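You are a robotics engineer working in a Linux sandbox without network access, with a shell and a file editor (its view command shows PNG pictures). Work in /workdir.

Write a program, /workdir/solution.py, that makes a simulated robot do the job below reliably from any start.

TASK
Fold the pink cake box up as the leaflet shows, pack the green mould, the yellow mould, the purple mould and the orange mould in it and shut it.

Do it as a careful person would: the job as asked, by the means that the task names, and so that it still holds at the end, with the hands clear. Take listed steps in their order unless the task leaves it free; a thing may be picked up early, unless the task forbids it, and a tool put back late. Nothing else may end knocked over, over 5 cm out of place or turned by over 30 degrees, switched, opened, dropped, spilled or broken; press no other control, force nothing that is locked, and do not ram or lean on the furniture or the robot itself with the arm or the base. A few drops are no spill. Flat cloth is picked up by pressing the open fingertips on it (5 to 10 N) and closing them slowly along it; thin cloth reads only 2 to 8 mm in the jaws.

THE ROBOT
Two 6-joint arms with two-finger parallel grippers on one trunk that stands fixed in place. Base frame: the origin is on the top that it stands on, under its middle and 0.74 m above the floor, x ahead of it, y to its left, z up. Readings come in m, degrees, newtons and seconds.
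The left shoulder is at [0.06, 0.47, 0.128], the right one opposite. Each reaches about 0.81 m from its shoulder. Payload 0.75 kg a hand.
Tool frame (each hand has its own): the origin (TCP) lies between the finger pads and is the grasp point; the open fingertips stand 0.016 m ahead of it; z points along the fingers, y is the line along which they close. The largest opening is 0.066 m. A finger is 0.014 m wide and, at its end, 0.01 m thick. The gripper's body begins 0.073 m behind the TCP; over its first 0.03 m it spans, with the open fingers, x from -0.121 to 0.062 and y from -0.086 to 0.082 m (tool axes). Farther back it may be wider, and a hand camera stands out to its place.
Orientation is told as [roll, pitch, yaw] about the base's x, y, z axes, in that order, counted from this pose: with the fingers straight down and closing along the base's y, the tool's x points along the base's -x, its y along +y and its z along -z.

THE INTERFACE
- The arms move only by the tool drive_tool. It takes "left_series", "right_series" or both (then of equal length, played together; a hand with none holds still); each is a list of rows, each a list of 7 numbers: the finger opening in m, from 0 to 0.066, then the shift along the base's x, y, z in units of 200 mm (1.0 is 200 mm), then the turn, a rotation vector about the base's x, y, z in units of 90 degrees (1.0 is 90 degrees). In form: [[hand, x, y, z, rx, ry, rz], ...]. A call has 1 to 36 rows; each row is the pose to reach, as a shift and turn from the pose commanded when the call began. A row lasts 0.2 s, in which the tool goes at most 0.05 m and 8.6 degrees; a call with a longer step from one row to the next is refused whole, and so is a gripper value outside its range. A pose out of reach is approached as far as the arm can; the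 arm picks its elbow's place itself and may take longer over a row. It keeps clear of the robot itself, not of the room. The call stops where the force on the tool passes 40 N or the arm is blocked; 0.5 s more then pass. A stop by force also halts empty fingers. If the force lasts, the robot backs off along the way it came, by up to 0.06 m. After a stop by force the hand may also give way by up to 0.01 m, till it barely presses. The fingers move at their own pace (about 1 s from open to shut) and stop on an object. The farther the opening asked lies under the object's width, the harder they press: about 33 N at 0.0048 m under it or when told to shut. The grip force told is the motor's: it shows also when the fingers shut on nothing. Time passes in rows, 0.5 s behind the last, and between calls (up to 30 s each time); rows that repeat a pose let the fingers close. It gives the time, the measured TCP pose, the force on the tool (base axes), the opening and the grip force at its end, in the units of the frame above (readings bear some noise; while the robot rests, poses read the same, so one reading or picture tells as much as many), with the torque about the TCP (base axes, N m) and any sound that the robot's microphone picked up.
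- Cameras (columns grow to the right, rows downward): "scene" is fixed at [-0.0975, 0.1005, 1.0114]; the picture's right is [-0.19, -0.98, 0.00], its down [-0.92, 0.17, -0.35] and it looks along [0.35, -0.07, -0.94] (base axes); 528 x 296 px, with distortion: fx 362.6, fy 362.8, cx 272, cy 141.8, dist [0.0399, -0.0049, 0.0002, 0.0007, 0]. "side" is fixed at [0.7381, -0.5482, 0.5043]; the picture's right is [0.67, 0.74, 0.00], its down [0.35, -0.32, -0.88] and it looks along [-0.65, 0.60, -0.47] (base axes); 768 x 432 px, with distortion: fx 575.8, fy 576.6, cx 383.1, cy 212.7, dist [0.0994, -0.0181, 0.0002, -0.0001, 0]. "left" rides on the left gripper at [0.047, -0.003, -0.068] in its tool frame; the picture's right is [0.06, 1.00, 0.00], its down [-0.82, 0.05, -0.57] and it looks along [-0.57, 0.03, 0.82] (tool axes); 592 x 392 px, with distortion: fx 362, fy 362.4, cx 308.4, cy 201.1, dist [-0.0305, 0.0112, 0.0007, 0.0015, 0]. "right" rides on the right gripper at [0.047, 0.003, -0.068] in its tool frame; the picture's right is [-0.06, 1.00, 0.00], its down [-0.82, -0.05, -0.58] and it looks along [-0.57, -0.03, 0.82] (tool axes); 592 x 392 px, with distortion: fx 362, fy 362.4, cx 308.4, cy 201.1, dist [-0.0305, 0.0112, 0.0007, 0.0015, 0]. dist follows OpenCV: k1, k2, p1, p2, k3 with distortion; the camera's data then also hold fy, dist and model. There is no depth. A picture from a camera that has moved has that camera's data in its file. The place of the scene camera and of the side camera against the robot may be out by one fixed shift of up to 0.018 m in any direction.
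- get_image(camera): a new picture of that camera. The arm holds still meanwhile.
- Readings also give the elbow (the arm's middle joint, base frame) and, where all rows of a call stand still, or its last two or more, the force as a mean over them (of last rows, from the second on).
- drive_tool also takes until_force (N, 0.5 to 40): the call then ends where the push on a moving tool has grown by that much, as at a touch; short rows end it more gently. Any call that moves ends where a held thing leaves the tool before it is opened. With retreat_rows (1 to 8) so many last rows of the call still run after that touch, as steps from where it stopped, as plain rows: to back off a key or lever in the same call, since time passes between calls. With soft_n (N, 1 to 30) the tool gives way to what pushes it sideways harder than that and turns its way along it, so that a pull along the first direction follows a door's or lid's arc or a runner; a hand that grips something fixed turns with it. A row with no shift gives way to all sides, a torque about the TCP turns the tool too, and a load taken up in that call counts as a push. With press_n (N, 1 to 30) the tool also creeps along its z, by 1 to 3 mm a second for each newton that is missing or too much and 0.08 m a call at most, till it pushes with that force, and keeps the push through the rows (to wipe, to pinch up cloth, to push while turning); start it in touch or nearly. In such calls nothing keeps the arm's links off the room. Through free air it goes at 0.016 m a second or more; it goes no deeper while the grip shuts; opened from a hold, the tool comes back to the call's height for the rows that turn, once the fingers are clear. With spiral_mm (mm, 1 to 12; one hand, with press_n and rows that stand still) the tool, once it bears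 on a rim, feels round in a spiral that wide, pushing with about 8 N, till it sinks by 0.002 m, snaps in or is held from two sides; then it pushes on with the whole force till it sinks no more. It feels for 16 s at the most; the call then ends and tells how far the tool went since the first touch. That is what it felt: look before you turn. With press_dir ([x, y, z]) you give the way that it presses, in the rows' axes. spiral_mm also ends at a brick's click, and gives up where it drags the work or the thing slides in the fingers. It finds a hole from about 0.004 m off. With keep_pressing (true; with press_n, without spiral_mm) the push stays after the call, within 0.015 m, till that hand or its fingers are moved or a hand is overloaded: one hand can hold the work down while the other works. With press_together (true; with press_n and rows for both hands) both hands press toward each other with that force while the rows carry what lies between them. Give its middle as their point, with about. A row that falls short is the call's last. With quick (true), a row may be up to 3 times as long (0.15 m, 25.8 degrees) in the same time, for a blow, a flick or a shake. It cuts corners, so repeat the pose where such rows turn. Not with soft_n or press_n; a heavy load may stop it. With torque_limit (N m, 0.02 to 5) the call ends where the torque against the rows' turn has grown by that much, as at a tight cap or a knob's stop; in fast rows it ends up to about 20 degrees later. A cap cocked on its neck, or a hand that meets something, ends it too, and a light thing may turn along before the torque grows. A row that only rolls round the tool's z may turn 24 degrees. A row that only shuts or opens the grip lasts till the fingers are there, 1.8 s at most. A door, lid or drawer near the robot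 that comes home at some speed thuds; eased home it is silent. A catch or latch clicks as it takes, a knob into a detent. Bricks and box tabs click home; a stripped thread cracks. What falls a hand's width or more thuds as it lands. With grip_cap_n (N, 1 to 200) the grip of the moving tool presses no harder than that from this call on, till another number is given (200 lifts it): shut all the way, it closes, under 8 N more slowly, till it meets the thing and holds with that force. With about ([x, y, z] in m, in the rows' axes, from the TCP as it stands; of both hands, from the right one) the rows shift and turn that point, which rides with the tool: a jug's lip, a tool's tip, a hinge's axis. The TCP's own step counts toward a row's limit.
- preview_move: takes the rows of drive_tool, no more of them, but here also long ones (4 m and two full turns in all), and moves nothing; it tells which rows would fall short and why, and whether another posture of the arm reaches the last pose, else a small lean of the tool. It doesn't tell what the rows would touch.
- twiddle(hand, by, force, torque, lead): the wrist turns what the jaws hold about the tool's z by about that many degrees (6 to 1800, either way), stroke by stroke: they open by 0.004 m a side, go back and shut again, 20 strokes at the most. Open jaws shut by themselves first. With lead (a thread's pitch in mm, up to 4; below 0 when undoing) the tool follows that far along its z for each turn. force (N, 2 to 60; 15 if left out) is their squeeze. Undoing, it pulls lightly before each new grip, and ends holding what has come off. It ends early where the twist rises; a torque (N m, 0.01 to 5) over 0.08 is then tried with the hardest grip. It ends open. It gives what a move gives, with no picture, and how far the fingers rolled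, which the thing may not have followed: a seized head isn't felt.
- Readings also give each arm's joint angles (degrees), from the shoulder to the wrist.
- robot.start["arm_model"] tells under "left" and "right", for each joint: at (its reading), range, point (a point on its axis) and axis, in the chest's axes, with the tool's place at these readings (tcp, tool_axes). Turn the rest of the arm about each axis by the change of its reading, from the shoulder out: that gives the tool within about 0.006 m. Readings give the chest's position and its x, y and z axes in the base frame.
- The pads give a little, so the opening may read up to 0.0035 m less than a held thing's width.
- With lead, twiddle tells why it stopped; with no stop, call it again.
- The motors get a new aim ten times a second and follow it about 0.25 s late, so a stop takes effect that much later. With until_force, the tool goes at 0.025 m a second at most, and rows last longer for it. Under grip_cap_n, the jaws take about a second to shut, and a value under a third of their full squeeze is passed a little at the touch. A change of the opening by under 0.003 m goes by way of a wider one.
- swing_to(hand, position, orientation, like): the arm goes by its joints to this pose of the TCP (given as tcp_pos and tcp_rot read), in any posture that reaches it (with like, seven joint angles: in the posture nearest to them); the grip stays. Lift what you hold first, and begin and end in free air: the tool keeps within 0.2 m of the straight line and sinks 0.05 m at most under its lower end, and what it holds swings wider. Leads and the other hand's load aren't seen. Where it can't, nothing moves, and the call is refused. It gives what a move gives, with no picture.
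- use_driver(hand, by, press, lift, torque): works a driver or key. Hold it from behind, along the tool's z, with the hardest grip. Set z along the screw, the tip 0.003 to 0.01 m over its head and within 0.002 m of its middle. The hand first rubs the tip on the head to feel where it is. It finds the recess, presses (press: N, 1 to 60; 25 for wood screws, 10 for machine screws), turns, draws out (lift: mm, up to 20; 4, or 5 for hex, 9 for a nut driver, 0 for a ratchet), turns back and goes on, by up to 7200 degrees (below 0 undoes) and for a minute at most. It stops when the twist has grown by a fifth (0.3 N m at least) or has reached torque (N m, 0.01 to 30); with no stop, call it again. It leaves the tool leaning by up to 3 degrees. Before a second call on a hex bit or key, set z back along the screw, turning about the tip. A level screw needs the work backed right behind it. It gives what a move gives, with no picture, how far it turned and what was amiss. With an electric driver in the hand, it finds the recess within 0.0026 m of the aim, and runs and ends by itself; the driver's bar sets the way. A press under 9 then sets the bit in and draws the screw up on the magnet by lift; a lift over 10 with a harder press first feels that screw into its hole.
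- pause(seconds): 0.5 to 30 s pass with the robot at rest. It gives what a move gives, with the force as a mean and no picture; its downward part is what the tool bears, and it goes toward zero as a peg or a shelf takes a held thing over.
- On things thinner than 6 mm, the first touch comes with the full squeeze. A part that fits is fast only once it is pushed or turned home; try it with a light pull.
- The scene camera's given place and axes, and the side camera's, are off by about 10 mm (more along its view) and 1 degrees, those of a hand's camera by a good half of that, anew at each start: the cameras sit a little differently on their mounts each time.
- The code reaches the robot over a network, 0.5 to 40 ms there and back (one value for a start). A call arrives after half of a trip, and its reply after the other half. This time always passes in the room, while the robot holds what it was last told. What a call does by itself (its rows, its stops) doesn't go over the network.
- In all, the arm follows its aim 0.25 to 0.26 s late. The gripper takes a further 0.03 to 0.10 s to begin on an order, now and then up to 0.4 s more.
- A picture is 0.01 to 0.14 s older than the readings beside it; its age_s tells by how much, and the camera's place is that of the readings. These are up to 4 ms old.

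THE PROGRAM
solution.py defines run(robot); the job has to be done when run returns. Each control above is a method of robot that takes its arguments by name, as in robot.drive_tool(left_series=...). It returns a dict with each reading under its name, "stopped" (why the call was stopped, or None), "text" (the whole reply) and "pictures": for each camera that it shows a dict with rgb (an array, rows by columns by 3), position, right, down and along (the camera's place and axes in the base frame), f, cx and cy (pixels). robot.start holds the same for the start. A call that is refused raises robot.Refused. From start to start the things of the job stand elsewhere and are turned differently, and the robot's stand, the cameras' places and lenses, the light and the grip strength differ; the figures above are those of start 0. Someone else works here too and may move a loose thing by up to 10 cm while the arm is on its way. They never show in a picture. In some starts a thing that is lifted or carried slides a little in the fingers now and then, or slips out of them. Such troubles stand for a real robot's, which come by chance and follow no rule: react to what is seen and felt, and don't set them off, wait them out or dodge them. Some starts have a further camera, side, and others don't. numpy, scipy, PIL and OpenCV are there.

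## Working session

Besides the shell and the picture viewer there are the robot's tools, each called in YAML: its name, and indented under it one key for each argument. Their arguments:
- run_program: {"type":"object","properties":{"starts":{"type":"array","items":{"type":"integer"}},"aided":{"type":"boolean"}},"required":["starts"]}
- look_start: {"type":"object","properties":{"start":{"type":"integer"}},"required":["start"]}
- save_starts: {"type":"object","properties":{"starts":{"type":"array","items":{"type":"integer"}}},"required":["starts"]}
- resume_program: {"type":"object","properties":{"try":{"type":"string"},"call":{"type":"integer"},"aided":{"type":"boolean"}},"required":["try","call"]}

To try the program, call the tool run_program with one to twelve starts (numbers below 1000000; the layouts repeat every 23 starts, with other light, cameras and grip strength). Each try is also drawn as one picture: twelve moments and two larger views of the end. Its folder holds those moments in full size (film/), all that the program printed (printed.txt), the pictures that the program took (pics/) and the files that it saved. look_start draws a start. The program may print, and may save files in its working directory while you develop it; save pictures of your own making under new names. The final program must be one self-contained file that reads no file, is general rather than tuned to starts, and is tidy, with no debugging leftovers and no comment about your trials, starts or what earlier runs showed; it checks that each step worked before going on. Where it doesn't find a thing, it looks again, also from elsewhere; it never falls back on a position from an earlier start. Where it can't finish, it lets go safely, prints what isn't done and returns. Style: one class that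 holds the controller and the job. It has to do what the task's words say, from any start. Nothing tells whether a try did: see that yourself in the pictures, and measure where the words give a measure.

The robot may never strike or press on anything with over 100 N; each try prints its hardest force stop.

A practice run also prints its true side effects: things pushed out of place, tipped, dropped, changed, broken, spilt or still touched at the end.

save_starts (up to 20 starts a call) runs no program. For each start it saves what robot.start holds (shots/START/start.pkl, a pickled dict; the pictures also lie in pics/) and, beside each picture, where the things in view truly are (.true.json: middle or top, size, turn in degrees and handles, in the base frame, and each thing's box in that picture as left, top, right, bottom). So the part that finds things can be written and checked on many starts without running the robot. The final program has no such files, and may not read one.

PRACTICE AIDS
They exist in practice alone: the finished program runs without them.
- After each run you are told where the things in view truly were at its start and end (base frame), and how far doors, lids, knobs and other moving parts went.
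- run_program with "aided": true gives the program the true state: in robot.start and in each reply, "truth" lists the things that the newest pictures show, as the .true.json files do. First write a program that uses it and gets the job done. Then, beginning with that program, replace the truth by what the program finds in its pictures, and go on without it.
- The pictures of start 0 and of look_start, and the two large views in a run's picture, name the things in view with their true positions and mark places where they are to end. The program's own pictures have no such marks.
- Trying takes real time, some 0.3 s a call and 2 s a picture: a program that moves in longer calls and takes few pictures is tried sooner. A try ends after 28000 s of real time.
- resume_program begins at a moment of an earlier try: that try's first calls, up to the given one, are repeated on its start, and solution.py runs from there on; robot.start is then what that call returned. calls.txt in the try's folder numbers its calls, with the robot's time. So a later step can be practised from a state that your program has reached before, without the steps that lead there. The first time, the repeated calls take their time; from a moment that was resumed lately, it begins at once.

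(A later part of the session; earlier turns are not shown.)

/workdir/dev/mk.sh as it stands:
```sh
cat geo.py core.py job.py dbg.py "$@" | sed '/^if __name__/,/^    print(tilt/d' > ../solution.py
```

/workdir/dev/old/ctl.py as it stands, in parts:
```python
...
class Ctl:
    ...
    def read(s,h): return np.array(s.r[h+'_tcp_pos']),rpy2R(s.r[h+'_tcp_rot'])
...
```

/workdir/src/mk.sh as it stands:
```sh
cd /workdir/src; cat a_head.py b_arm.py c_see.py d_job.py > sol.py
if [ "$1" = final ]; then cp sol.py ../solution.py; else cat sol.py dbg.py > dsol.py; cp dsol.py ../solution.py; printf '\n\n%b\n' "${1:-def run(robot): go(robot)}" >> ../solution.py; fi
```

```bash
cd /workdir/src; head -c 29000 d_job.py
```

```text
    def get_bearings(self):
        """Find the blank, the moulds and the table's edge, and calibrate arms and cameras on the blank."""
        for hand in (RIGHT, LEFT):
            self.park(hand)
        for _ in range(3):
            scene = self.photograph('scene')
            if not self.find_blank(scene):
                self.est['x'] = np.nan
                if not any(self.find_blank(self.view_from(h, self.viewpoint(h, 200 * X, 60 * SIDE[h], 20, 420, 0)))
                           for h in SIDE):
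                    continue
            self.edge = self.find_edge([scene])
            self.note_moulds(scene)
            views = self.survey(RIGHT) + self.survey(LEFT)
            later = self.photograph('scene')
            if abs(later.vote - scene.vote)[self.outline(scene, self.placed())].mean() < .06 \
                    and self.calibrate(later, views):
                self.edge = self.find_edge([later] + views)
                self.note_moulds(later)
                self.board = list(self.moulds.values())
                self.seen = dict(self.est)
                return
        raise RuntimeError('the blank was not found')

    def measure(self, views, loose):
        """Fit pose and angles, starting from the best mix of what was last seen and what is expected."""
        expected = {name: self.est[name] for name in FOLDS if self.est[name] != self.seen[name]}
        pose, mixes = dict(x=12, y=12, yaw=4), []
        self.search(views, pose, 2)
        for share in np.linspace(0, 1, 9):
            self.est.update({name: a + share * (self.seen[name] - a) for name, a in expected.items()})
            mixes.append((self.overlap(views) - 6 * share, {name: self.est[name] for name in expected}))
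        self.est.update(max(mixes, key=lambda mix: mix[0])[1])
        limp = ['back'] + [name for name in ('wing+', 'wing-') if self.est[name] < 45] if self.est['back'] else []
        loose = dict.fromkeys(limp, 6) | dict.fromkeys(expected, 8) | loose
        self.search(views, pose | loose, 4)
        priors = self.priors(pose | {name: 1.5 for name in FOLDS if self.est[name]} | dict.fromkeys(loose, 4))
        for view in views:
            priors |= self.wobble(view.name, *((.1, .5) if view.camera in SIDE else (.04, .5)))
        self.refine(views, priors)
        return sum((abs(self.misfit(v)) < 1.5).sum() for v in views) / max(60, sum(v.expected for v in views))

    def assume(self, angles, spread):
        """Take these panels to stand at about these angles, whatever was seen of them before."""
        self.est.update(angles)
        self.seen.update(angles)
        self.disturbed = dict.fromkeys(angles, spread)

    def recognise(self, views):
        """Measure the box in these views. If it fits badly, it may have been bent or moved."""
        expected, best = dict(self.est), (.5, None)
        bent = {name: 12 for name in FOLDS if self.est[name]} | self.disturbed
        shifts = sorted(product((0, -70, 70), repeat=2), key=norm)
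        for loose, (x, y) in [(self.disturbed, (0, 0)), (bent, (0, 0)), *product([self.disturbed], shifts[1:])]:
            self.est.update(x=expected['x'] + x, y=expected['y'] + y)
            self.search(views, dict(x=30, y=30, yaw=10), 2)
            support = self.measure(views, loose) if self.overlap(views) > 0 else 0
            if support > best[0] + .03:
                best = support, dict(self.est)
            self.est.update(expected)
            if best[0] > (.72 if loose is not bent else .6):
                break
        if best[1]:
            self.est.update(best[1])
            self.seen, self.disturbed = best[1], {}
        return bool(best[1])

    def look(self, *hands, lean=42, flaps=()):
        """Measure the box again, with the scene camera and these hands' cameras or the free one."""
        for azimuths in ((50, 70, 30, 90), (90, 20, 70, 110), (20, 50, 0)):
            views = []
            for hand in hands or [OTHER[self.holder]]:
                k, middle = SIDE[hand], self.on_box(-15, 0, 25 + 45 * sin(self.est['back']))

                def plan(azimuth, distance, roll):
                    return [self.viewpoint(hand, middle, k * azimuth, lean, distance, k * (azimuth + roll))]

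                choices = product(azimuths, (340, 400), (180, 135, 225, 90, 270))
                views.append(self.view_from(hand, *self.choose(hand, plan, choices, margin=15, room=50)))
            views.append(self.photograph('scene'))
            if self.recognise(views):
                for name in flaps:
                    self.trace(views, name)
                    self.seen[name] = self.est[name]
                for view in views[::-1]:
                    self.note_moulds(view)
                return
        raise RuntimeError('the box was not recognised')

    # ---- Holding the box

    def across(self, x, y, heading, side=1):
        """A maker of way points in the upright plane through (x, y) of the box, across a crease.

        It takes the distance out and up, the pitch of the line along which the jaws close, and the
        opening. With `face` -1 or 1 the place is that of the inner or outer finger's pad.
        """
        origin, out = self.on_box(x, y, 0), self.turned(turn(Z, heading) @ X)

        def way(r, z, pitch, gap=0, face=0, lean=0, press=0):
            pitched = turn(np.cross(out, Z), pitch)
            return Way(origin + r * out + z * Z - pitched @ out * face * gap / 2,
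                       pitched @ turn(out, lean) @ frame(-Z, side * out), gap, -press * Z)

        return way

    def fingertip(self, x, y, z, azimuth, lean, roll=0):
        """Shut fingers that touch the point (x, y, z) of the box from above."""
        rise = (7 * abs(cos(roll)) + 10 * abs(sin(roll))) * sin(lean)
        return [Way(self.on_box(x, y, z + rise), self.turned(tilt(azimuth, lean, roll)))]

    def press_down(self, hand, choices, force, height=14, **options):
        way, = self.choose(hand, self.fingertip, choices, **options)
        self.travel(hand, moved(way, height * Z))
        self.move(hand, way, pressing(way, force), speed=40)

    def tangent(self, name, x, y, axes, angles):
        """Shut fingers that touch the outer face of a panel at its point (x, y)."""
        point, panel = self.on_panel(name, x, y, 0, angles)
        local = SHUT_FINGERS @ axes.T @ panel + (x, y, 0)
        within = (local @ SLABS[name].normals[2:].T - SLABS[name].offsets[2:]).max(1) < 1
        return Way(point - panel[:, 2] * local[within, 2].max(), axes)

    def check_grip(self, hand, thickness, what):
        if self.opening(hand) < thickness:
            raise RuntimeError(f'{what} is not in the {hand} hand')

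    def pinch_wall(self, hand, ways, force):
        above, astride = ways[:2]
        self.travel(hand, above)
        self.move(hand, astride)
        self.move(hand, astride._replace(gap=0))
        self.move(hand, pressing(astride._replace(gap=0), force), rest=1)
        self.check_grip(hand, 1, 'the wall')
        self.holder, self.trail[hand] = hand, []

    def grab_front(self, hand, y, force=8, sides=(-1, 1), then=lambda way: []):
        k = SIDE[hand]

        def plan(side, more):
            at = partial(self.across(54.1, k * (y + more / 2), 0, side * k), lean=-k * (20 + more))
            return [at(*radial(75, 89), 30), at(*radial(38, 89), 30), *then(at(*radial(38, 89)))]

        self.pinch_wall(hand, self.choose(hand, plan, product(sides, (0, 10, 18)),
                                          touch=side_wall(1)[1:] + side_wall(-1)[1:]), force)
        self.est['front'] = 89

    def grab_side(self, hand):
        k = SIDE[hand]

        def plan(side, lean, x):
            way = self.across(x, 104.8 * k, 90 * k, side * k)(*radial(42, 90), 34, lean=lean * k)
            return [backed(way, 36), way]

        touch = side_wall(k) + ['front ear' + SIGN[k], 'back ear' + SIGN[k]]
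        choices = (1, 25, 12), (1, 32, 14), (1, 25, 20), (-1, 32, 14)
        self.pinch_wall(hand, self.choose(hand, plan, choices, touch=touch), 10)

    def let_go(self):
        if self.holder:
            hand, self.holder = self.holder, None
            self.lift(hand, 0)
            self.withdraw(hand, 45, 30)
            self.park(hand)

    def by_edge(self, *values):
        """A value that depends on the table's depth: for a narrow, a middling and a deep table."""
        return np.interp(self.edge, (260, 310, 355), values)

    def slide(self, y, yaw=0):
        """Slide the held box along the table, as far from the trunk as reach and edge allow."""
        way, start, first = self.aim(self.holder), self.on_box(0, 0, 0), self.est['yaw']
        place, angle = np.array([min(270, self.edge - 62 - 60 * sin(abs(yaw))), y, 0.]), yaw - first
        for _ in range(8 if self.board else 0):
            spots = start + (self.board - place) @ turn(Z, angle)
            if min(to_panel(spots, name, *at) for name, at in self.placed().items()) < 45:
                place[1] -= 5
        if norm(place - start) < 15 and abs(angle) < 5:
            return False
        turns = [(start + u * (place - start), turn(Z, u * angle)) for u in np.linspace(0, 1, 5)]
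        ways = [Way(centre + t @ (way.tip - start), t @ way.axes, 0, -2 * Z) for centre, t in turns]
        self.move(self.holder, *ways, ways[-1]._replace(push=way.push))
        self.trail[self.holder] = []
        self.est.update(zip(POSE, (*place[:2], yaw)))
        self.check_grip(self.holder, 1, 'the wall')
        return True

    def steady(self, hand, grip, y, yaw=0):
        """Have a hand hold the box at y: by the front wall, `grip` from its middle, or by the side."""
        fresh = (self.holder, self.grip) != (hand, grip) or self.opening(hand) < 1
        if fresh:
            self.let_go()
            if grip == 'side':
                self.grab_side(hand)
            else:
                self.grab_front(hand, grip)
            self.grip = grip
        if self.slide(y, yaw) or fresh:
            self.look()

    # ---- Front and back wall

    def drag(self, place, yaw, force=6):
        """Press a fingertip of each hand on the flat blank and slide it."""
        start, first, ways = self.on_box(0, 0, 0), self.est['yaw'], {}

        def plan(k, point, lean):
            return [Way(start + u * (place - start) + turn(Z, a) @ (point[0], k * point[1], 3 + 10 * sin(lean)),
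                        turn(Z, a / 2) @ tilt(90 * k, lean, 90 * k))
                    for u, a in line((0, first), (1, yaw), 7)]

        for hand in (RIGHT, LEFT):
            choices = product([SIDE[hand]], ((-15, 130), (25, 115), (-30, 95)), (15, 5, 25))
            ways[hand] = self.choose(hand, plan, choices, alone=True)
            self.travel(hand, moved(ways[hand][0], 15 * Z))
        self.move_both({h: [w[0], pressing(w[0], force)] for h, w in ways.items()}, 40)
        self.move_both({h: [b._replace(push=force * (.3 * unit(b.tip - a.tip) - Z)) for a, b in zip(w, w[1:])]
                        + [w[-1], moved(w[-1], 20 * Z)] for h, w in ways.items()}, 50)
        self.est.update(zip(POSE, (*place[:2], yaw)))

    def to_edge(self, slack=1):
        """Lay the blank so that its front wall overhangs the table and its lid is clear of the trunk."""
        y, yaw = self.by_edge(-165, -152, -145), self.by_edge(20, 19, 5)
        place = np.array([self.edge - 12 - (turn(Z, yaw) @ (54.1, -25, 0))[0], y, 0])
        for _ in range(4):
            miss = np.array([self.est[key] for key in POSE]) - (*place[:2], yaw)
            if (abs(miss) < slack * np.array([10, 13, 5])).all():
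                return
            self.drag(place, yaw)
            self.look(LEFT, RIGHT)
        raise RuntimeError('the blank does not slide to the edge')

    @staticmethod
    def scoop(at, length, angle, gap, depth, lean):
        """The outer finger under the free end of a flap that stands at this angle."""
        finger = max(angle, 42)
        return at(length * cos(angle) + 1.5 * sin(angle) - depth * cos(finger),
                  1.5 + length * sin(angle) - 1.5 * cos(angle) - depth * sin(finger), finger - 90, gap, 1, lean)

    def fold_front(self):
        """Scoop the overhanging front wall up, pinch it and overbend it so that it rests upright."""
        self.to_edge()
        at = self.across(54.1, -25, 0, -1)

        def plan(lean, pinch):
            sweep = (0, 66), (16, 60), (32, 50), (42, 34), (pinch - 6, 20), (pinch, 12)
            return [at(r, z, pitch, OPEN, 1, lean) for r, z, pitch in ((74, 14, -30), (66, -22, -35), (44, -22, -48))] \
                + [self.scoop(at, 56.5, a, gap, 20, lean * min(1, (pinch - a) / 30)) for a, gap in sweep] \
                + [at(*radial(40, pinch))] + [at(*radial(40, a), press=3) for a in span(pinch, 149, 10)]

        ways = self.choose(RIGHT, plan, ((0, 54), (15, 60), (25, 66), (35, 70)), slice(10), touch=PANELS, alone=True)
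        self.park(LEFT)
        self.travel(RIGHT, ways[0])
        self.press_down(LEFT, [(38, 45, 3, 110, lean) for lean in (30, 38, 45)], 16)
        self.move(RIGHT, *ways[1:9], speed=55)
        self.move(RIGHT, ways[9], rest=2)
        self.est['front'] = 60
        self.check_grip(RIGHT, 1, 'the front wall')
        self.lift(LEFT, 15)
        self.park(LEFT)
        self.move(RIGHT, *ways[10:])
        self.wait(12)
        self.move(RIGHT, *[at(*radial(40, a), press=2) for a in span(149, 90, 10)])
        self.withdraw(RIGHT, 40, 30)
        self.est.update({'front': 88, 'front ear+': -12, 'front ear-': -12})
        self.look(LEFT, RIGHT)

    def fold_back(self, top=150):
        """Tip the blank to get a finger under the lid's end, then lay the lid over the base and back."""
        def sweep(y, length, axes):
            def pinch(angle):
                lag = angle - 30 * max(0, angle - 110) / (top - 110)
                out, up = np.dot((161, length), cos([angle, lag])), np.dot((161, length), sin([angle, lag]))
                return Way(self.on_box(-54.1 - out, y, 1.5 + up), turn(self.turned(Y), lag - 50) @ axes)

            return [pinch(a) for a in (50, 65, 80, 95, 110, 120, 130, 138, 145, top)]

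        def plan(first, last):
            at, rise = self.across(-54.1, -20, 180), ((18, 66), (26, 56), (35, 40), (42, 26), (50, 14))
            return [at(r, 26, -48, OPEN, 1, first) for r in (219, 183)] \
                + [self.scoop(at, 211, a, gap, 28, np.interp(a, (18, 50), (first, last))) for a, gap in rise] \
                + sweep(-20, 22, at(0, 0, -40, lean=last).axes)

        def tipped(way):
            return swung(way, self.on_box(0, 229, 0), self.turned(X), -24)

        self.to_edge(1.6)
        ways = self.choose(RIGHT, plan, product((-20, -32, -10), (-20, -30, -40)), touch=PANELS, alone=True)
        self.travel(RIGHT, ways[0])
        self.grab_front(LEFT, 50, 2, (1,), tipped)
        level = self.aim(LEFT)
        self.move(LEFT, *tipped(level))
        self.check_grip(LEFT, 1, 'the front wall')
        self.move(RIGHT, ways[1], speed=60)
        self.move(LEFT, tipped(level)[0], level)
        self.withdraw(LEFT, 40, 30)
        self.holder = None
        self.press_down(LEFT, [(10, 150, 3, 90, lean) for lean in (35, 28)], 15, 30)
        self.move(RIGHT, *ways[2:7])
        self.move(RIGHT, ways[7], rest=2)
        self.assume({'back': 34, 'lid': 12, 'tuck': 3}, 8)
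        self.check_grip(RIGHT, 1, 'the lid')
        self.measure([self.photograph(camera) for camera in (LEFT, 'scene')], self.disturbed)
        x, y, z = self.in_box(self.tool(RIGHT, self.true_joints(RIGHT))[0])
        ways = sweep(y, np.clip(np.hypot(x + 54.1, z) - 163, 10, 50), ways[7].axes)
        self.move(RIGHT, *ways[1:], speed=120)
        self.est.update(back=138, lid=15, tuck=-32)
        self.lift(LEFT, 15)
        self.press_down(LEFT, [(-8, 60, 22, 90, lean) for lean in (20, 30, 12)], 12, 40, touch=('lid', 'back', 'wing+'))
        self.wait(12)
        self.lift(LEFT, 40)
        self.park(LEFT)
        self.move(RIGHT, *ways[-2:2:-1], speed=150)
        self.withdraw(RIGHT, 45, 30)
        self.assume({'back': 91, 'lid': 1, 'tuck': -12, 'back ear+': -27, 'back ear-': -27}, 12)
        self.look(LEFT, RIGHT)

    def straighten_back(self, k, angle=88.5):
        """Push the back wall upright, with a finger behind the lid's wing."""
        hand, wing = HAND[k], 'wing' + SIGN[k]

        def plan(lean):
            axes = self.turned(tilt(90 * k, lean))
            ways = [self.tangent(wing, -184, k * 122, axes, {'back': a})
                    for a in (min(self.est['back'], angle) - 7, angle, angle - 6)]
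            return [backed(ways[0], 40), *ways, backed(ways[-1], 40)]

        ways = self.choose(hand, plan, ((20,), (28,), (35,)), touch=(wing, 'lid', 'tuck'))
        self.travel(hand, ways[0])
        self.move(hand, *ways[1:3], speed=50, rest=2)
        self.move(hand, *ways[3:])
        self.est['back'] = angle
        self.look()

    # ---- Ears and side walls

    def fold_ear(self, wall, k):
        """Sweep an ear inward with the shut fingers and hold it overbent."""
        hand, name, front = HAND[k], f'{wall} ear{SIGN[k]}', wall == 'front'
        self.steady(OTHER[hand], 72, *((-90, 0) if k > 0 else (self.by_edge(-38, -58, -66), self.by_edge(15, 9, 5))))
        first = self.est[name] - 14
        inward, outward = [first, *span(first, 160, 13)], span(160, 66, 24)

        def plan(azimuths, leans, radii):
            ways = []
            for angle in (*inward, *outward):
                azimuth, lean, r = (np.interp(angle, (-40, 0, 50, 100, 150), np.resize(v, 5))
                                    for v in (azimuths, leans, radii))
                axes = self.turned(tilt(k * azimuth, lean, 180 - k * azimuth))
                ways.append(self.tangent(name, 83 if front else -83, k * (105 + r), axes, {name: angle}))
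            return [moved(ways[0], self.turned((0 if front else -8, 0, 45))), *ways, backed(ways[-1], 45)]

        choices = [(0, 12, 34), (40, 16, 34), (55, 24, 34)] if front else [
            ((a, min(a - 12, 78), 50, 28, 5), (lean, max(lean - 3, 42), 42, 36, 34), (42, 42, 40, 36, 35))
            for a, lean in ((84, 49), (88, 46), (90, 53), (78, 52), (98, 42), (108, 38))]
        ways = self.choose(hand, plan, choices, touch=[name], room=9, skip=3)
        self.travel(hand, ways[0])
        self.move(hand, *ways[1:len(inward) + 1], speed=70)
        self.wait(3)
        self.move(hand, *ways[len(inward) + 1:], speed=100)
        self.est[name] = 85
        self.look(flaps=[name])

    @staticmethod
    def on_flap(outer, top, inner, distance):
        """Out and up of a point on the inner wall's outer face, for these angles of the three creases."""
        headings = outer, outer + top, outer + top + inner, outer + top + inner - 90
        lengths = 56.1, 6.8, distance, 1.5
        return np.dot(lengths, cos(headings)), 1.5 + np.dot(lengths, sin(headings))

    def raise_side(self, k):
        """Tip the box so that a finger gets under a side flap, and bend the flap up."""
        hand, names = HAND[k], side_wall(k)
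        holder = OTHER[hand]
        self.steady(holder, *((72, -90) if k > 0 else (50, 0)))

        def plan(x, lean):
            at = partial(self.across(x, 108.2 * k, 90 * k, k), lean=lean * k)

            def under(outer, top):
                r, z = self.on_flap(outer, top, top, 28)
                pitch = np.clip(outer + 2 * top - 100, -46, -10)
                return at(r + 10 * cos(pitch), z + 10 * sin(pitch), pitch)

            return [at(135, 44, -48), at(86, 44, -48), *[under(a, .35 * a) for a in span(22, 90, 10)],
                    under(90, 45), at(20, 85, -10), at(65, 90, -10), at(70, 125, -10)]

        ways = self.choose(hand, plan, ((8, 12), (8, 20), (15, 12)), touch=names)
        self.travel(hand, ways[0])
        held = self.aim(holder)
        rest, angle = (110, 15) if self.est['outer' + SIGN[-k]] > 25 else (229, 12)
        up = [moved(held, 0), *swung(held, self.on_box(0, -k * rest, 0), self.turned(X), k * angle)]
        self.move(holder, *up)
        self.check_grip(holder, 1, 'the front wall')
        self.move(hand, ways[1])
        self.move(holder, *up[-2::-1], held._replace(push=1.5 * held.push))
        self.move(hand, *ways[2:-3], speed=60)
        self.move(hand, *ways[-3:], speed=120)
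        self.move(holder, held)
        self.est.update(zip(names, (45, 31, 3)))
        self.look()

    def roll_side(self, k):
        """Stand the outer wall up, roll the inner wall over the ears and press its tabs home."""
        hand, names = HAND[k], side_wall(k)
        self.steady(OTHER[hand], 50, -50 if k > 0 else 0)
        for _ in range(2):
            if self.est['back'] < 85:
                self.straighten_back(k)
        outside = 62 + max(40, self.on_flap(*[self.est[name] for name in names], 55)[0])

        def plan(x, lean):
            at = partial(self.across(x, 108.2 * k, 90 * k, k), lean=lean * k)

            def inside(heading, top, pitch, spare=0, press=0):
                r, z = self.on_flap(90, top, heading - 90 - top, np.interp(heading, (220, 255), (46, 43)))
                width = 1.5 + spare - r
                gap = max(width / cos(pitch), width * cos(pitch) + (58 - z) * sin(pitch))
                return at(r, z, pitch, min(64, gap), -1, press=press)

            approach = (outside, 85), (outside, 52), (outside - 30, 39), (4, 36)
            return [at(r, z, -45, 64, 1) for r, z in approach] + [
                inside(*row) for row in ((165, 65, -32, 3), (190, 90, -16, 3, 1), (205, 100, -5, 3, 2), (220, 100, 3, 2, 2),
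                                         (235, 100, 6, 0, 2), (245, 85, 10), (255, 72, 11), (270, 70, 11))]

        ways = self.choose(hand, plan, ((4, 12), (6, 16), (8, 20)), touch=names, margin=10, room=8, skip=3)
        self.clicks = 0
        self.travel(hand, ways[0])
        self.move(hand, *ways[1:5], speed=60)
        self.move(hand, *ways[5:9], speed=40)
        self.wait(8)
        self.move(hand, *ways[9:11], speed=30)
        self.move(hand, ways[11]._replace(gap=0), rest=3)
        eased = pressing(ways[11]._replace(gap=self.opening(hand) - 3), 10)
        self.move(hand, eased, rest=1)
        for more in (0, 3.1, 6.2):
            self.move(hand, *[eased._replace(gap=eased.gap + more + x) for x in span(0, 3.1, .4)])
        self.withdraw(hand, 65, 40)
        self.est.update(zip(names, (90, 80, 100)))
        self.look()
        if self.side_stands(k):
            self.press_down(hand, [(4, 104.8 * k, 60.5, k * a, 12, 180 - k * a) for a in (0, 45, 90)], 14, 20, touch=names)
            self.wait(.6)
            self.lift(hand, 30)
            self.look()
            if self.clicks and self.side_stands(k):
                self.latched.add(k)

    def side_stands(self, k):
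        return self.est['outer' + SIGN[k]] > 80 and sum(self.est[name] for name in side_wall(k)) > 250

    # ---- Moulds

    def locate(self, colour):
        """Fix a mould's place from two close views; without it, search from higher up."""
        for distance in (190, 300, 400):
            self.note_moulds(self.photograph('scene'))
            guess = self.moulds.get(colour, np.array([170, 220, 0])) + 19 * Z
            sights = []
            for azimuths in ((-90, -60, -120, -30), (30, 0, 60)):
                def plan(azimuth, roll):
                    return [self.viewpoint(LEFT, guess, azimuth, 22, distance, roll)]

                choices = product(azimuths, (180, 135, 225, 90, 270))
                view = self.view_from(LEFT, *self.choose(LEFT, plan, choices, margin=15, room=35))
                sights.append(self.sight(view, colour))
                self.note_moulds(view)
            if all(sights):
                planes = [(np.eye(3) - np.outer(ray, ray), eye) for eye, ray in sights]
                point = np.linalg.solve(sum(p for p, _ in planes), sum(p @ eye for p, eye in planes))
                if max(norm(p @ (point - eye)) for p, eye in planes) < 4 and 8 < point[2] < 45:
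                    self.moulds[colour] = np.r_[point[:2], np.clip(point[2] - 18.2, 0, 12)]
                    return self.moulds[colour]
        raise RuntimeError(f'the {colour} mould was not found')

    def is_packed(self, colour):
        x, y, _ = self.in_box(self.moulds.get(colour, 999 * X))
        return abs(x) < 45 and abs(y) < 95

    def pack(self, colour):
        """Pinch a mould by its rim and stand it in its place in the row."""
        if not self.packing:
            self.steady(RIGHT, 50, 20)
            self.let_go()
            self.look(LEFT, lean=25)
            self.packing = True
        foot, goal = self.locate(colour), self.on_box(-14, 44 * list(HUES).index(colour) - 66, 4.5)

        def rim(centre, azimuth, sway):
            heading = turn(Z, azimuth)
            return Way(centre + heading @ (17.5, 0, 7 + 6 * sin(sway)), heading @ turn(X, -sway) @ tilt(0, 21, 90))

        def put(sway):
            way = rim(goal, self.est['yaw'], sway)
            return [moved(way, self.turned(shift)) for shift in ((20, 0, 80), (8, 0, 36), (3, 0, 15), (0, 0, 0))]

        sway = max((0, 10, 20, 28), key=lambda s: min(1, self.rate(LEFT, put(s), 14, 1, touch=('base', *HUES))))

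        def get(azimuth):
            way = rim(foot, azimuth, sway)._replace(gap=18)
            return [moved(way, turn(Z, azimuth) @ (8, 0, 45)), way]

        above, astride = self.choose(LEFT, get, product((0, -30, 30, -60, 60, -90, 90)), touch=[colour], skip=3)
        down = put(sway)
        self.travel(LEFT, above, rest=2)
        sight = self.sight(self.photograph(LEFT), colour)
        print('    above', sight and norm(np.cross(foot + 18 * Z - sight[0], sight[1])))
        if not sight or norm(np.cross(foot + 18 * Z - sight[0], sight[1])) > 7:
            raise RuntimeError(f'the {colour} mould is no longer where it was')
        self.move(LEFT, astride, speed=60)
        self.move(LEFT, astride._replace(gap=0))
        self.check_grip(LEFT, 1.5, f'the {colour} mould')
        del self.moulds[colour]
        ring = [foot + (22 * cos(a), 22 * sin(a), z) for a in range(0, 360, 45) for z in (0, 21)]
        self.load[LEFT] = (ring - astride.tip) @ astride.axes
        self.lift(LEFT, 80)
        self.check_grip(LEFT, 1.5, f'the {colour} mould')
        self.travel(LEFT, down[0])
        self.check_grip(LEFT, 1.5, f'the {colour} mould')
        self.move(LEFT, *down[1:], speed=60)
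        self.load[LEFT] = np.zeros((0, 3))
        self.move(LEFT, down[-1]._replace(gap=9))
        self.move(LEFT, *[way._replace(gap=9) for way in down[-2::-1]])
        self.look(LEFT, lean=25)

    # ---- Lid

    def fold_tuck(self, top=120):
        """Pinch the tuck flap from the side and overbend it."""
        self.steady(RIGHT, 'side', self.by_edge(-55, -40, -30))
        first, rest = self.est['tuck'], .62 * top
        inward = [first, *span(first, top, 12)]

        def plan(slant, side):
            def pinch(angle, gap=0):
                point, axes = self.on_panel('tuck', -251, 78, 1.5, {'tuck': angle})
                return Way(point, axes @ frame((sin(slant), -cos(slant), 0), side * Z), gap)

            return [backed(pinch(first, 44), 40), pinch(first, 44), *map(pinch, (*inward, *span(top, rest, 15))),
                    pinch(rest, 26), backed(pinch(rest, 26), 45)]

        ways = self.choose(LEFT, plan, product((20, 30, 10), (1, -1)), touch=['tuck'])
        self.travel(LEFT, ways[0])
        self.move(LEFT, ways[1])
        self.move(LEFT, ways[2])
        self.check_grip(LEFT, 1, 'the tuck flap')
        self.move(LEFT, *ways[3:len(inward) + 2])
        self.wait(10)
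        self.move(LEFT, *ways[len(inward) + 2:])
        self.est['tuck'] = 70
        self.look(flaps=['tuck'])

    def fold_wing(self, k, top=158):
        """Sweep a wing in with one finger, then squeeze it against the lid."""
        hand, name, squeezed = HAND[k], 'wing' + SIGN[k], 46 * sin(top) + 3
        self.steady(OTHER[hand], 'side', self.by_edge(-55, -40, -30) if k > 0 else self.by_edge(45, 30, 20))

        def plan(slant, side):
            def at(ahead, out, gap=44):
                point, axes = self.on_panel('lid', -167, k * (97 + out), 1.5 + ahead - gap / 2)
                return Way(point, axes @ frame((cos(slant), -k * sin(slant), 0), side * k * Z), gap)

            return [at(-26, 75), at(-26, 37), at(-12, 37), at(5, 35), at(18, 26), at(26, 14), at(31, 2), at(32, -11),
                    at(32, -40, 40), at(squeezed - 1.5, -40, squeezed), at(56, -40, 64), at(56, 30, 64)]

        ways = self.choose(hand, plan, product((75, 70, 62), (1, -1)), touch=(name, 'lid'), room=8)
        self.travel(hand, ways[0])
        self.move(hand, *ways[1:9], speed=60)
        self.move(hand, ways[9])
        self.wait(10)
        self.move(hand, *ways[10:])
        self.est[name] = 93
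        self.look(flaps=[name])

    def shut(self):
        """With the fingers astride the tuck flap's crease, steer the flap in; then press the
```

```bash
cd /workdir/src; tail -c +29001 d_job.py; cat dbg.py; cat ../tmp/o1.txt; ps aux | grep python | head
```

```text
 lid down."""
        if self.est['lid'] < 25:
            self.steady(LEFT, 'side', self.by_edge(45, 30, 20))
            self.let_go()
            self.look(LEFT)
        lid, tuck = self.est['lid'], self.est['tuck']
        start = lid + self.est['back'] - 91.4
        guide = [(12, 92, 26, 22, 4), (25, 100, 30, 28, 4), (38, 105, 35, 35, 3), (50, 110, 38, 38, 3),
                 (58, 112, 37, 38, 3), (66, 110, 32, 38, 3)]
        guide = [row for row in guide if row[0] > min(start, 55)]

        def plan(y, side):
            def astride(lid, tuck, on_tuck, on_lid, press):
                angles = dict(back=91.4, lid=lid, tuck=tuck)
                a, b = (self.on_panel(name, x, y, 0, angles)[0]
                        for name, x in (('tuck', -215 - on_tuck), ('lid', on_lid - 215)))
                return Way((a + b) / 2, frame(np.cross(self.turned(Y), a - b), side * (a - b)), norm(a - b),
                           -press * Z)

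            def on_top(lid, press=5):
                point = self.on_panel('lid', -178, y, 0, dict(back=91.4, lid=lid))[0]
                return Way(point + self.turned(33 * X), self.turned(frame(-Z, side * X)), OPEN, -press * Z)

            if start > 68:
                return [backed(on_top(start), 45), on_top(start, 0), on_top(89, 8)]
            reach = max(16, guide[0][3] - 6)
            ways = [astride(lid, tuck, max(24, reach), reach, 0), astride(lid, tuck + 10, max(24, reach), reach + 2, 3),
                    *[astride(*row) for row in guide]]
            return [backed(ways[0], 45), *ways, on_top(74), on_top(82), on_top(89)]

        ways = self.choose(LEFT, plan, product((30, 50), (1, -1)), touch=('lid', 'tuck'))
        self.travel(LEFT, ways[0])
        self.move(LEFT, *ways[1:], speed=45)
        self.wait(12)
        self.move(LEFT, moved(ways[-1], 0), moved(ways[-1], 50 * Z), speed=30)
        self.est.update(back=90, lid=90, tuck=90)
        self.look(LEFT, RIGHT, lean=68)

    # ---- The job

    def steps(self):
        est = self.est

        def folded(name, angle, unless='', beyond=np.inf):
            """A fold counts as done above an angle, and once the panel that hides it is folded."""
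            return [name], lambda: est[name] > angle or est.get(unless, 0) > beyond

        def packed(colour):
            return self.is_packed(colour) or est['tuck'] > 40

        yield 'the blank found', [], lambda: bool(self.seen), self.get_bearings
        yield 'the front wall folded', *folded('front', 70, 'back', 55), self.fold_front
        yield 'the back wall folded', *folded('back', 55), self.fold_back
        for k, wall in product((-1, 1), ('back', 'front')):
            name = f'{wall} ear{SIGN[k]}'
            yield (f'the {name} folded', *folded(name, 65, 'outer' + SIGN[k], 25),
                   partial(self.fold_ear, wall, k))
        for k in (1, -1):
            yield f'the side flap{SIGN[k]} raised', *folded('outer' + SIGN[k], 25), partial(self.raise_side, k)
        for k in (-1, 1):
            yield (f'the side wall{SIGN[k]} locked', side_wall(k), partial(self.latched.__contains__, k),
                   partial(self.roll_side, k))
        for colour in HUES:
            yield f'the {colour} mould packed', [], partial(packed, colour), partial(self.pack, colour)
        yield 'the tuck flap folded', *folded('tuck', 55, 'lid', 25), self.fold_tuck
        for k in (1, -1):
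            name = 'wing' + SIGN[k]
            yield f'the {name} folded', *folded(name, 86, 'lid', 25), partial(self.fold_wing, k)
        yield 'the lid shut', ['lid', 'tuck'], lambda: est['back'] + est['lid'] > 175, self.shut

    def attempt(self, what, action, *arguments):
        try:
            action(*arguments)
            return True
        except (RuntimeError, self.robot.Refused) as trouble:
            print(f'Trouble with {what}: {trouble}')
            return False

    def leave(self, hand):
        way = self.aim(hand)
        self.load[hand] = np.zeros((0, 3))
        if self.clearance(hand, self.joints[hand], way.gap) < 15 or 1 < self.opening(hand) < 14:
            self.move(hand, backed(way._replace(gap=max(16, way.gap)), 3))
            self.withdraw(hand, 45, max(24, way.gap))

    def release(self):
        """Draw the working hand back the way it came, then the other, and park them open."""
        hands = sorted(SIDE, key=lambda h: (h == self.holder, h != self.active))
        self.holder = None
        for hand in hands:
            self.attempt('drawing back', self.retrace, hand)
            any(self.attempt('letting go', self.leave, hand) for _ in range(3))
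        for hand in hands:
            any(self.attempt('parking', self.park, hand) for _ in range(3))

    def take(self, step):
        """Do a step. After trouble, let go and find out how things stand."""
        if not self.attempt(f'getting {step.aim}', step.do):
            self.release()
            if self.seen:
                self.disturbed = dict.fromkeys(step.panels, 25)
                flaps = [name for name in step.panels if 'ear' in name or 'wing' in name]
                self.look(LEFT, RIGHT, flaps=flaps)

    def work(self):
        steps, tries = [Step(*step) for step in self.steps()], Counter()
        while left := [step for step in steps if not step.done()]:
            tries[left[0].aim] += 1
            if tries[left[0].aim] > 4 or not self.attempt('going on', self.take, left[0]):
                break
        self.release()
        print('Not done: ' + ', '.join(step.aim for step in left) if left else 'The box is packed and shut.')


def run(robot):
    Packer(robot).work()


import pickle, sys, time, traceback
np.set_printoptions(precision=1, suppress=True, linewidth=220)
NAMES = {'front': 'front wall', 'back': 'back wall', 'lid': 'lid', 'tuck': 'tuck flap'}
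for k_, n_ in (('+', 'right '), ('-', 'left ')):
    NAMES.update({'front ear' + k_: n_ + 'front ear', 'back ear' + k_: n_ + 'back ear', 'outer' + k_: n_ + 'outer wall',
                  'top' + k_: n_ + 'wall top', 'inner' + k_: n_ + 'inner wall', 'wing' + k_: n_ + 'lid wing'})
SHORT = lambda n: n.replace('front ear', 'fe').replace('back ear', 'be').replace('outer', 'o').replace('inner', 'i')
import builtins
def print(*a):
    with open('log.txt', 'a') as f: builtins.print(*a, file=f)
    if str(a[0]).startswith(('Trouble', 'Cannot', 'Not done', 'The ', 'stopped')): builtins.print(str(a[0])[:110], *a[1:], end='; ')
VERBOSE = False; SAVE = True; SIDECAM = False; SPLIT = False


class Spy:
    def __init__(s, rb):
        s.rb = rb; s.n = 0; s.start = rb.start; s.Refused = rb.Refused; s.tr = {}; s.when = {}; s.box = None; s.tm = []; s.t = 0; s.take(rb.start)
    def take(s, r):
        s.t = r.get('time', s.t)
        for t in r.get('truth') or ():
            if t['name'] == 'pink cake box': s.box = t
            for k, n in NAMES.items():
                if t['name'] == 'pink cake box ' + n: s.tr[k] = t['now']; s.when[k] = s.n
        if r.get('truth'): s.tm = [t for t in r['truth'] if t['name'] == 'mould'] or s.tm
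        if r.get('stopped'): print(f'    STOP #{s.n}', r['stopped'][:90], [np.round(r[h + '_wrist_force']) for h in SIDE])
        for l in r.get('text', '').splitlines():
            if any(w in l for w in ('click', 'thud', 'crack', 'out of reach')): print(f'    NOTE #{s.n}', l[:200])
        return r
    def __getattr__(s, k):
        def f(**a): s.n += 1; return s.take(getattr(s.rb, k)(**a))
        return f


class Dbg(Packer):
    shown = {}; left = 99; nlog = 0; stop_at = None; raw = {}
    def state(s): return {k: v for k, v in s.__dict__.items() if k not in ('robot', 'raw', 'stop_at')} | {'reading': {k: v for k, v in s.reading.items() if k != 'pictures'}}
    def mark(s, name): pickle.dump(s.state() | {'n': s.robot.n, 't': s.robot.t}, open(f'at_{name}.pkl', 'wb'))
    def truth(s):
        b = s.robot.box
        return dict(s.robot.tr, x=b['centre'][0] * 1e3, y=b['centre'][1] * 1e3, yaw=b['yaw'] - 90, tilt=b['tilt']) if b else {}
    def develop(s, camera, picture):
        v = super().develop(camera, picture); s.raw = dict(list(s.raw.items())[-24:]); s.raw[v.name] = (camera, picture, {k: x for k, x in s.reading.items() if k not in ('pictures', 'truth')}); return v
    def dump(s, tag, views, before):
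        s.nlog += 1
        if SAVE: pickle.dump(dict(tag=tag, state=before, pics=[s.raw[v.name] for v in views], truth=s.truth(), tm=s.robot.tm), open(f'look{s.nlog:02d}.pkl', 'wb'))
    def calibrate(s, scene, views):
        before = pickle.loads(pickle.dumps(s.state())); ok = super().calibrate(scene, views); s.dump('cal', [scene] + views, before)
        print('  cal', ok, 'support', [round(100 * s.support(v)) for v in [scene] + views], 'own', np.std([s.vector(v.name) for v in views], 0).round(2).tolist())
        if VERBOSE:
            for h in SIDE: print('  ', h, s.vector(h + ' joints'), s.vector(h), s.vector(h + ' foot'))
        s.report('cal'); return ok
    def measure(s, views, loose):
        before = pickle.loads(pickle.dumps(s.state())); q = super().measure(views, loose); s.dump('look', views, before | {'disturbed': loose}); s.report(f'look{s.nlog} {q:.2f}'); return q
    def report(s, tag):
        t = s.truth(); o = f'  {tag} t{s.robot.t:.0f} ({s.est["x"]:.0f} {s.est["y"]:.0f} {s.est["yaw"]:.0f})'
        if t: o += ' err' + str(np.array([s.est[k] - t[k] for k in POSE])) + (f' tilt{t["tilt"]}' if t['tilt'] else '')
        for k in FOLDS:
            fresh = k in t and s.robot.when[k] >= s.robot.n - 4; e = s.est[k] - t[k] if fresh else 0
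            if abs(s.est[k] - s.shown.get(k, 0)) > 4 or abs(e) > 5:
                o += f' {SHORT(k)}={s.est[k]:.0f}' + (f'[{t[k]:.0f}]' if abs(e) > 2 else ''); s.shown = {**s.shown, k: s.est[k]}
        print(o)
    def locate(s, colour):
        p = super().locate(colour)
        if s.robot.tm:
            M = np.array([t['centre'] for t in s.robot.tm]) * 1e3 - 10.5 * Z; print('  mould', p, 'err', p - M[norm(M - p).argmin()])
        return p
    def choose(s, hand, plan, choices, part=slice(None), **o):
        choices = list(choices); ways = super().choose(hand, plan, choices, part, **o); r = s.rate(hand, ways[part], **o)
        if r < (1 if VERBOSE else .5):
            q = None; m = []
            for w in ways[part]: q = s.solve(hand, w, q); m.append((s.margin(hand, q), s.clearance(hand, q, w.gap, o.get('skip', 2), o.get('touch', ()), o.get('alone', False))))
            m = np.array(m); print('    tight', plan.__qualname__.split('.')[1], hand, next(c for c in choices if all(np.allclose(a.tip, b.tip) and np.allclose(a.axes, b.axes) for a, b in zip(plan(*c), ways))), 'margin %.0f@%d room %.0f@%d' % (m[:, 0].min(), m[:, 0].argmin(), m[:, 1].min(), m[:, 1].argmin()))
        return ways
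    def play(s, tracks, **o):
        for h, t in tracks.items():
            m = min(s.margin(h, r[0]) for r in t) if not o else 9
            if m < 2: print('    !! margin', h, round(m), traceback.extract_stack()[-3].name)
            if o:
                c = min(s.clearance(h, r[0], r[1]) for r in t)
                if c < 0: print('    !! travel room', h, round(c), traceback.extract_stack()[-3].name)
        super().play(tracks, **o)
        if SIDECAM and not o: s.shoot(); s.say(traceback.extract_stack()[-3].name + ':' + str(traceback.extract_stack()[-3].lineno), *tracks)
    def move(s, hand, *ways, **o):
        if not SPLIT: return super().move(hand, *ways, **o)
        for w in ways: super().move(hand, w, **o)
    def shoot(s):
        try: r = s.robot.take(s.robot.rb.get_image(camera=s.eye))
        except s.robot.Refused: s.eye = 'scene'; return s.shoot()
        s.robot.n += 1; cv2.imwrite(f's{s.robot.n}.png', r['pictures'][s.eye]['rgb'][..., ::-1])
    eye = 'side'
    def say(s, tag, *hs):
        t = s.truth(); o = f'    {tag} #{s.robot.n}'
        for h in hs: o += f' {h[0].upper()}e{s.tool(h, s.true_joints(h))[0] - s.aim(h).tip} F{np.round(s.reading[h + "_wrist_force"])} g{s.opening(h):.1f}'
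        last = getattr(s, 'last', {}); s.last = t
        print(o, ' '.join(f'{SHORT(k)}={v:.0f}' for k, v in t.items() if abs(v - last.get(k, v)) > 1.5))
    def take(s, step):
        aim = step.aim
        if s.stop_at and s.stop_at in aim: raise SystemExit
        name = aim[4:].replace(' ', '_'); print(f'{name} #{s.robot.n}')
        if SAVE: s.mark(f'{name}_{s.robot.n}')
        s.left -= 1
        if s.left < 0: raise SystemExit
        return super().take(step)
    def trace(s, views, name):
        super().trace(views, name); print(f'  trace {s.est[name]:.0f}[{s.truth().get(name, 999):.0f}]')


def go(robot, stop_at=None, steps=99):
    if robot.start['time'] > 0:
        import glob
        def far(f):
            d = pickle.load(open(f, 'rb')); r = d['reading']
            return abs(d.get('t', -9) - robot.start['time']) / 2 + max(abs(np.subtract(r[h + '_joint angles'], robot.start[h + '_joint angles'])).max() for h in SIDE)
        f = min(sorted(glob.glob('/workdir/runs/*/at_*.pkl')), key=far); d = pickle.load(open(f, 'rb')); r = d['reading']; assert far(f) < 3
        print('  resumed', f)
        s = Dbg.__new__(Dbg); s.robot = Spy(robot); s.robot.n = d.pop('n'); s.anchored = set(SIDE); s.__dict__.update(d); s.reading = robot.start if 'left_tcp_pos' in robot.start else r
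    else: s = Dbg(Spy(robot))
    s.stop_at = stop_at; s.left = steps
    try: s.work()
    except SystemExit: s.mark('end'); print('stopped at', s.robot.n)
    return s
    tight fold_ear left ((90, 78, 50, 28, 5), (53, 50, 42, 36, 34), (42, 42, 40, 36, 35)) margin 8@1 room 2@1 < back ear+ folded
    tight roll_side right (6, 16) margin 36@1 room 3@11 < side wall- locked
    tight roll_side left (6, 16) margin 35@10 room 3@11 < side wall+ locked
    above 0.4310218283491096 < green mould packed
    above 0.4310218283491096 < yellow mould packed
    above 0.4310218283490954 < purple mould packed
    above 0.4310218283491096 < orange mould packed
    tight shut left (50, 1) margin 38@0 room 4@0 < lid shut
The box is packed and shut. < lid shut
    tight fold_ear left ((84, 72, 50, 28, 5), (49, 46, 42, 36, 34), (42, 42, 40, 36, 35)) margin 13@0 room 0@1 < back ear+ folded
    tight roll_side right (6, 16) margin 36@10 room 3@11 < side wall- locked
    tight roll_side left (6, 16) margin 28@9 room 3@11 < side wall+ locked
    above 0.43102182834912384 < green mould packed
    above 0.4310218283491096 < yellow mould packed
    above 0.4310218283491096 < purple mould packed
    above 0.4310218283491096 < orange mould packed
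The box is packed and shut. < lid shut
agent     3187  0.0  0.0   4320  2680 ?        S    19:25   0:00 grep python
```

```bash
cd /workdir; ls runs | tail -15; grep -h "tight fold_ear" runs/071*/log.txt | head -20; cd src; sh mk.sh "def run(robot): globals().update(VERBOSE=True); go(robot)"; python3 -c "import ast;ast.parse(open('/workdir/solution.py').read())"
```

```text
069_start9
070_start0
071_start0
071_start1
071_start10
071_start12
071_start2
071_start3
071_start4
071_start5
071_start6
071_start7
071_start8
071_start9
072_start10
    tight fold_ear right ((84, 72, 50, 28, 5), (49, 46, 42, 36, 34), (42, 42, 40, 36, 35)) margin 23@1 room 3@17
    tight fold_ear left ((84, 72, 50, 28, 5), (49, 46, 42, 36, 34), (42, 42, 40, 36, 35)) margin 6@0 room 3@1
    tight fold_ear right ((84, 72, 50, 28, 5), (49, 46, 42, 36, 34), (42, 42, 40, 36, 35)) margin 22@1 room 3@17
    tight fold_ear left ((90, 78, 50, 28, 5), (53, 50, 42, 36, 34), (42, 42, 40, 36, 35)) margin 14@0 room 6@1
    tight fold_ear right ((84, 72, 50, 28, 5), (49, 46, 42, 36, 34), (42, 42, 40, 36, 35)) margin 21@1 room 2@17
    tight fold_ear left ((90, 78, 50, 28, 5), (53, 50, 42, 36, 34), (42, 42, 40, 36, 35)) margin 7@0 room 6@1
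    tight fold_ear right ((98, 78, 50, 28, 5), (42, 42, 42, 36, 34), (42, 42, 40, 36, 35)) margin 1@0 room -12@3
    tight fold_ear right (0, 12, 34) margin 48@0 room 3@16
    tight fold_ear left ((84, 72, 50, 28, 5), (49, 46, 42, 36, 34), (42, 42, 40, 36, 35)) margin 8@0 room 3@16
    tight fold_ear right ((84, 72, 50, 28, 5), (49, 46, 42, 36, 34), (42, 42, 40, 36, 35)) margin 22@1 room 4@17
    tight fold_ear left ((90, 78, 50, 28, 5), (53, 50, 42, 36, 34), (42, 42, 40, 36, 35)) margin 10@0 room 8@1
    tight fold_ear right ((84, 72, 50, 28, 5), (49, 46, 42, 36, 34), (42, 42, 40, 36, 35)) margin 21@1 room 3@17
    tight fold_ear left ((90, 78, 50, 28, 5), (53, 50, 42, 36, 34), (42, 42, 40, 36, 35)) margin 9@0 room 5@1
    tight fold_ear right ((84, 72, 50, 28, 5), (49, 46, 42, 36, 34), (42, 42, 40, 36, 35)) margin 23@1 room 3@17
    tight fold_ear left ((84, 72, 50, 28, 5), (49, 46, 42, 36, 34), (42, 42, 40, 36, 35)) margin 6@0 room 0@1
    tight fold_ear right ((84, 72, 50, 28, 5), (49, 46, 42, 36, 34), (42, 42, 40, 36, 35)) margin 21@1 room 5@17
    tight fold_ear left ((90, 78, 50, 28, 5), (53, 50, 42, 36, 34), (42, 42, 40, 36, 35)) margin 7@0 room 6@1
    tight fold_ear right ((88, 76, 50, 28, 5), (46, 43, 42, 36, 34), (42, 42, 40, 36, 35)) margin 20@1 room -3@2
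    tight fold_ear right (40, 16, 34) margin 51@1 room 8@15
    tight fold_ear right ((84, 72, 50, 28, 5), (49, 46, 42, 36, 34), (42, 42, 40, 36, 35)) margin 22@1 room 4@17
```

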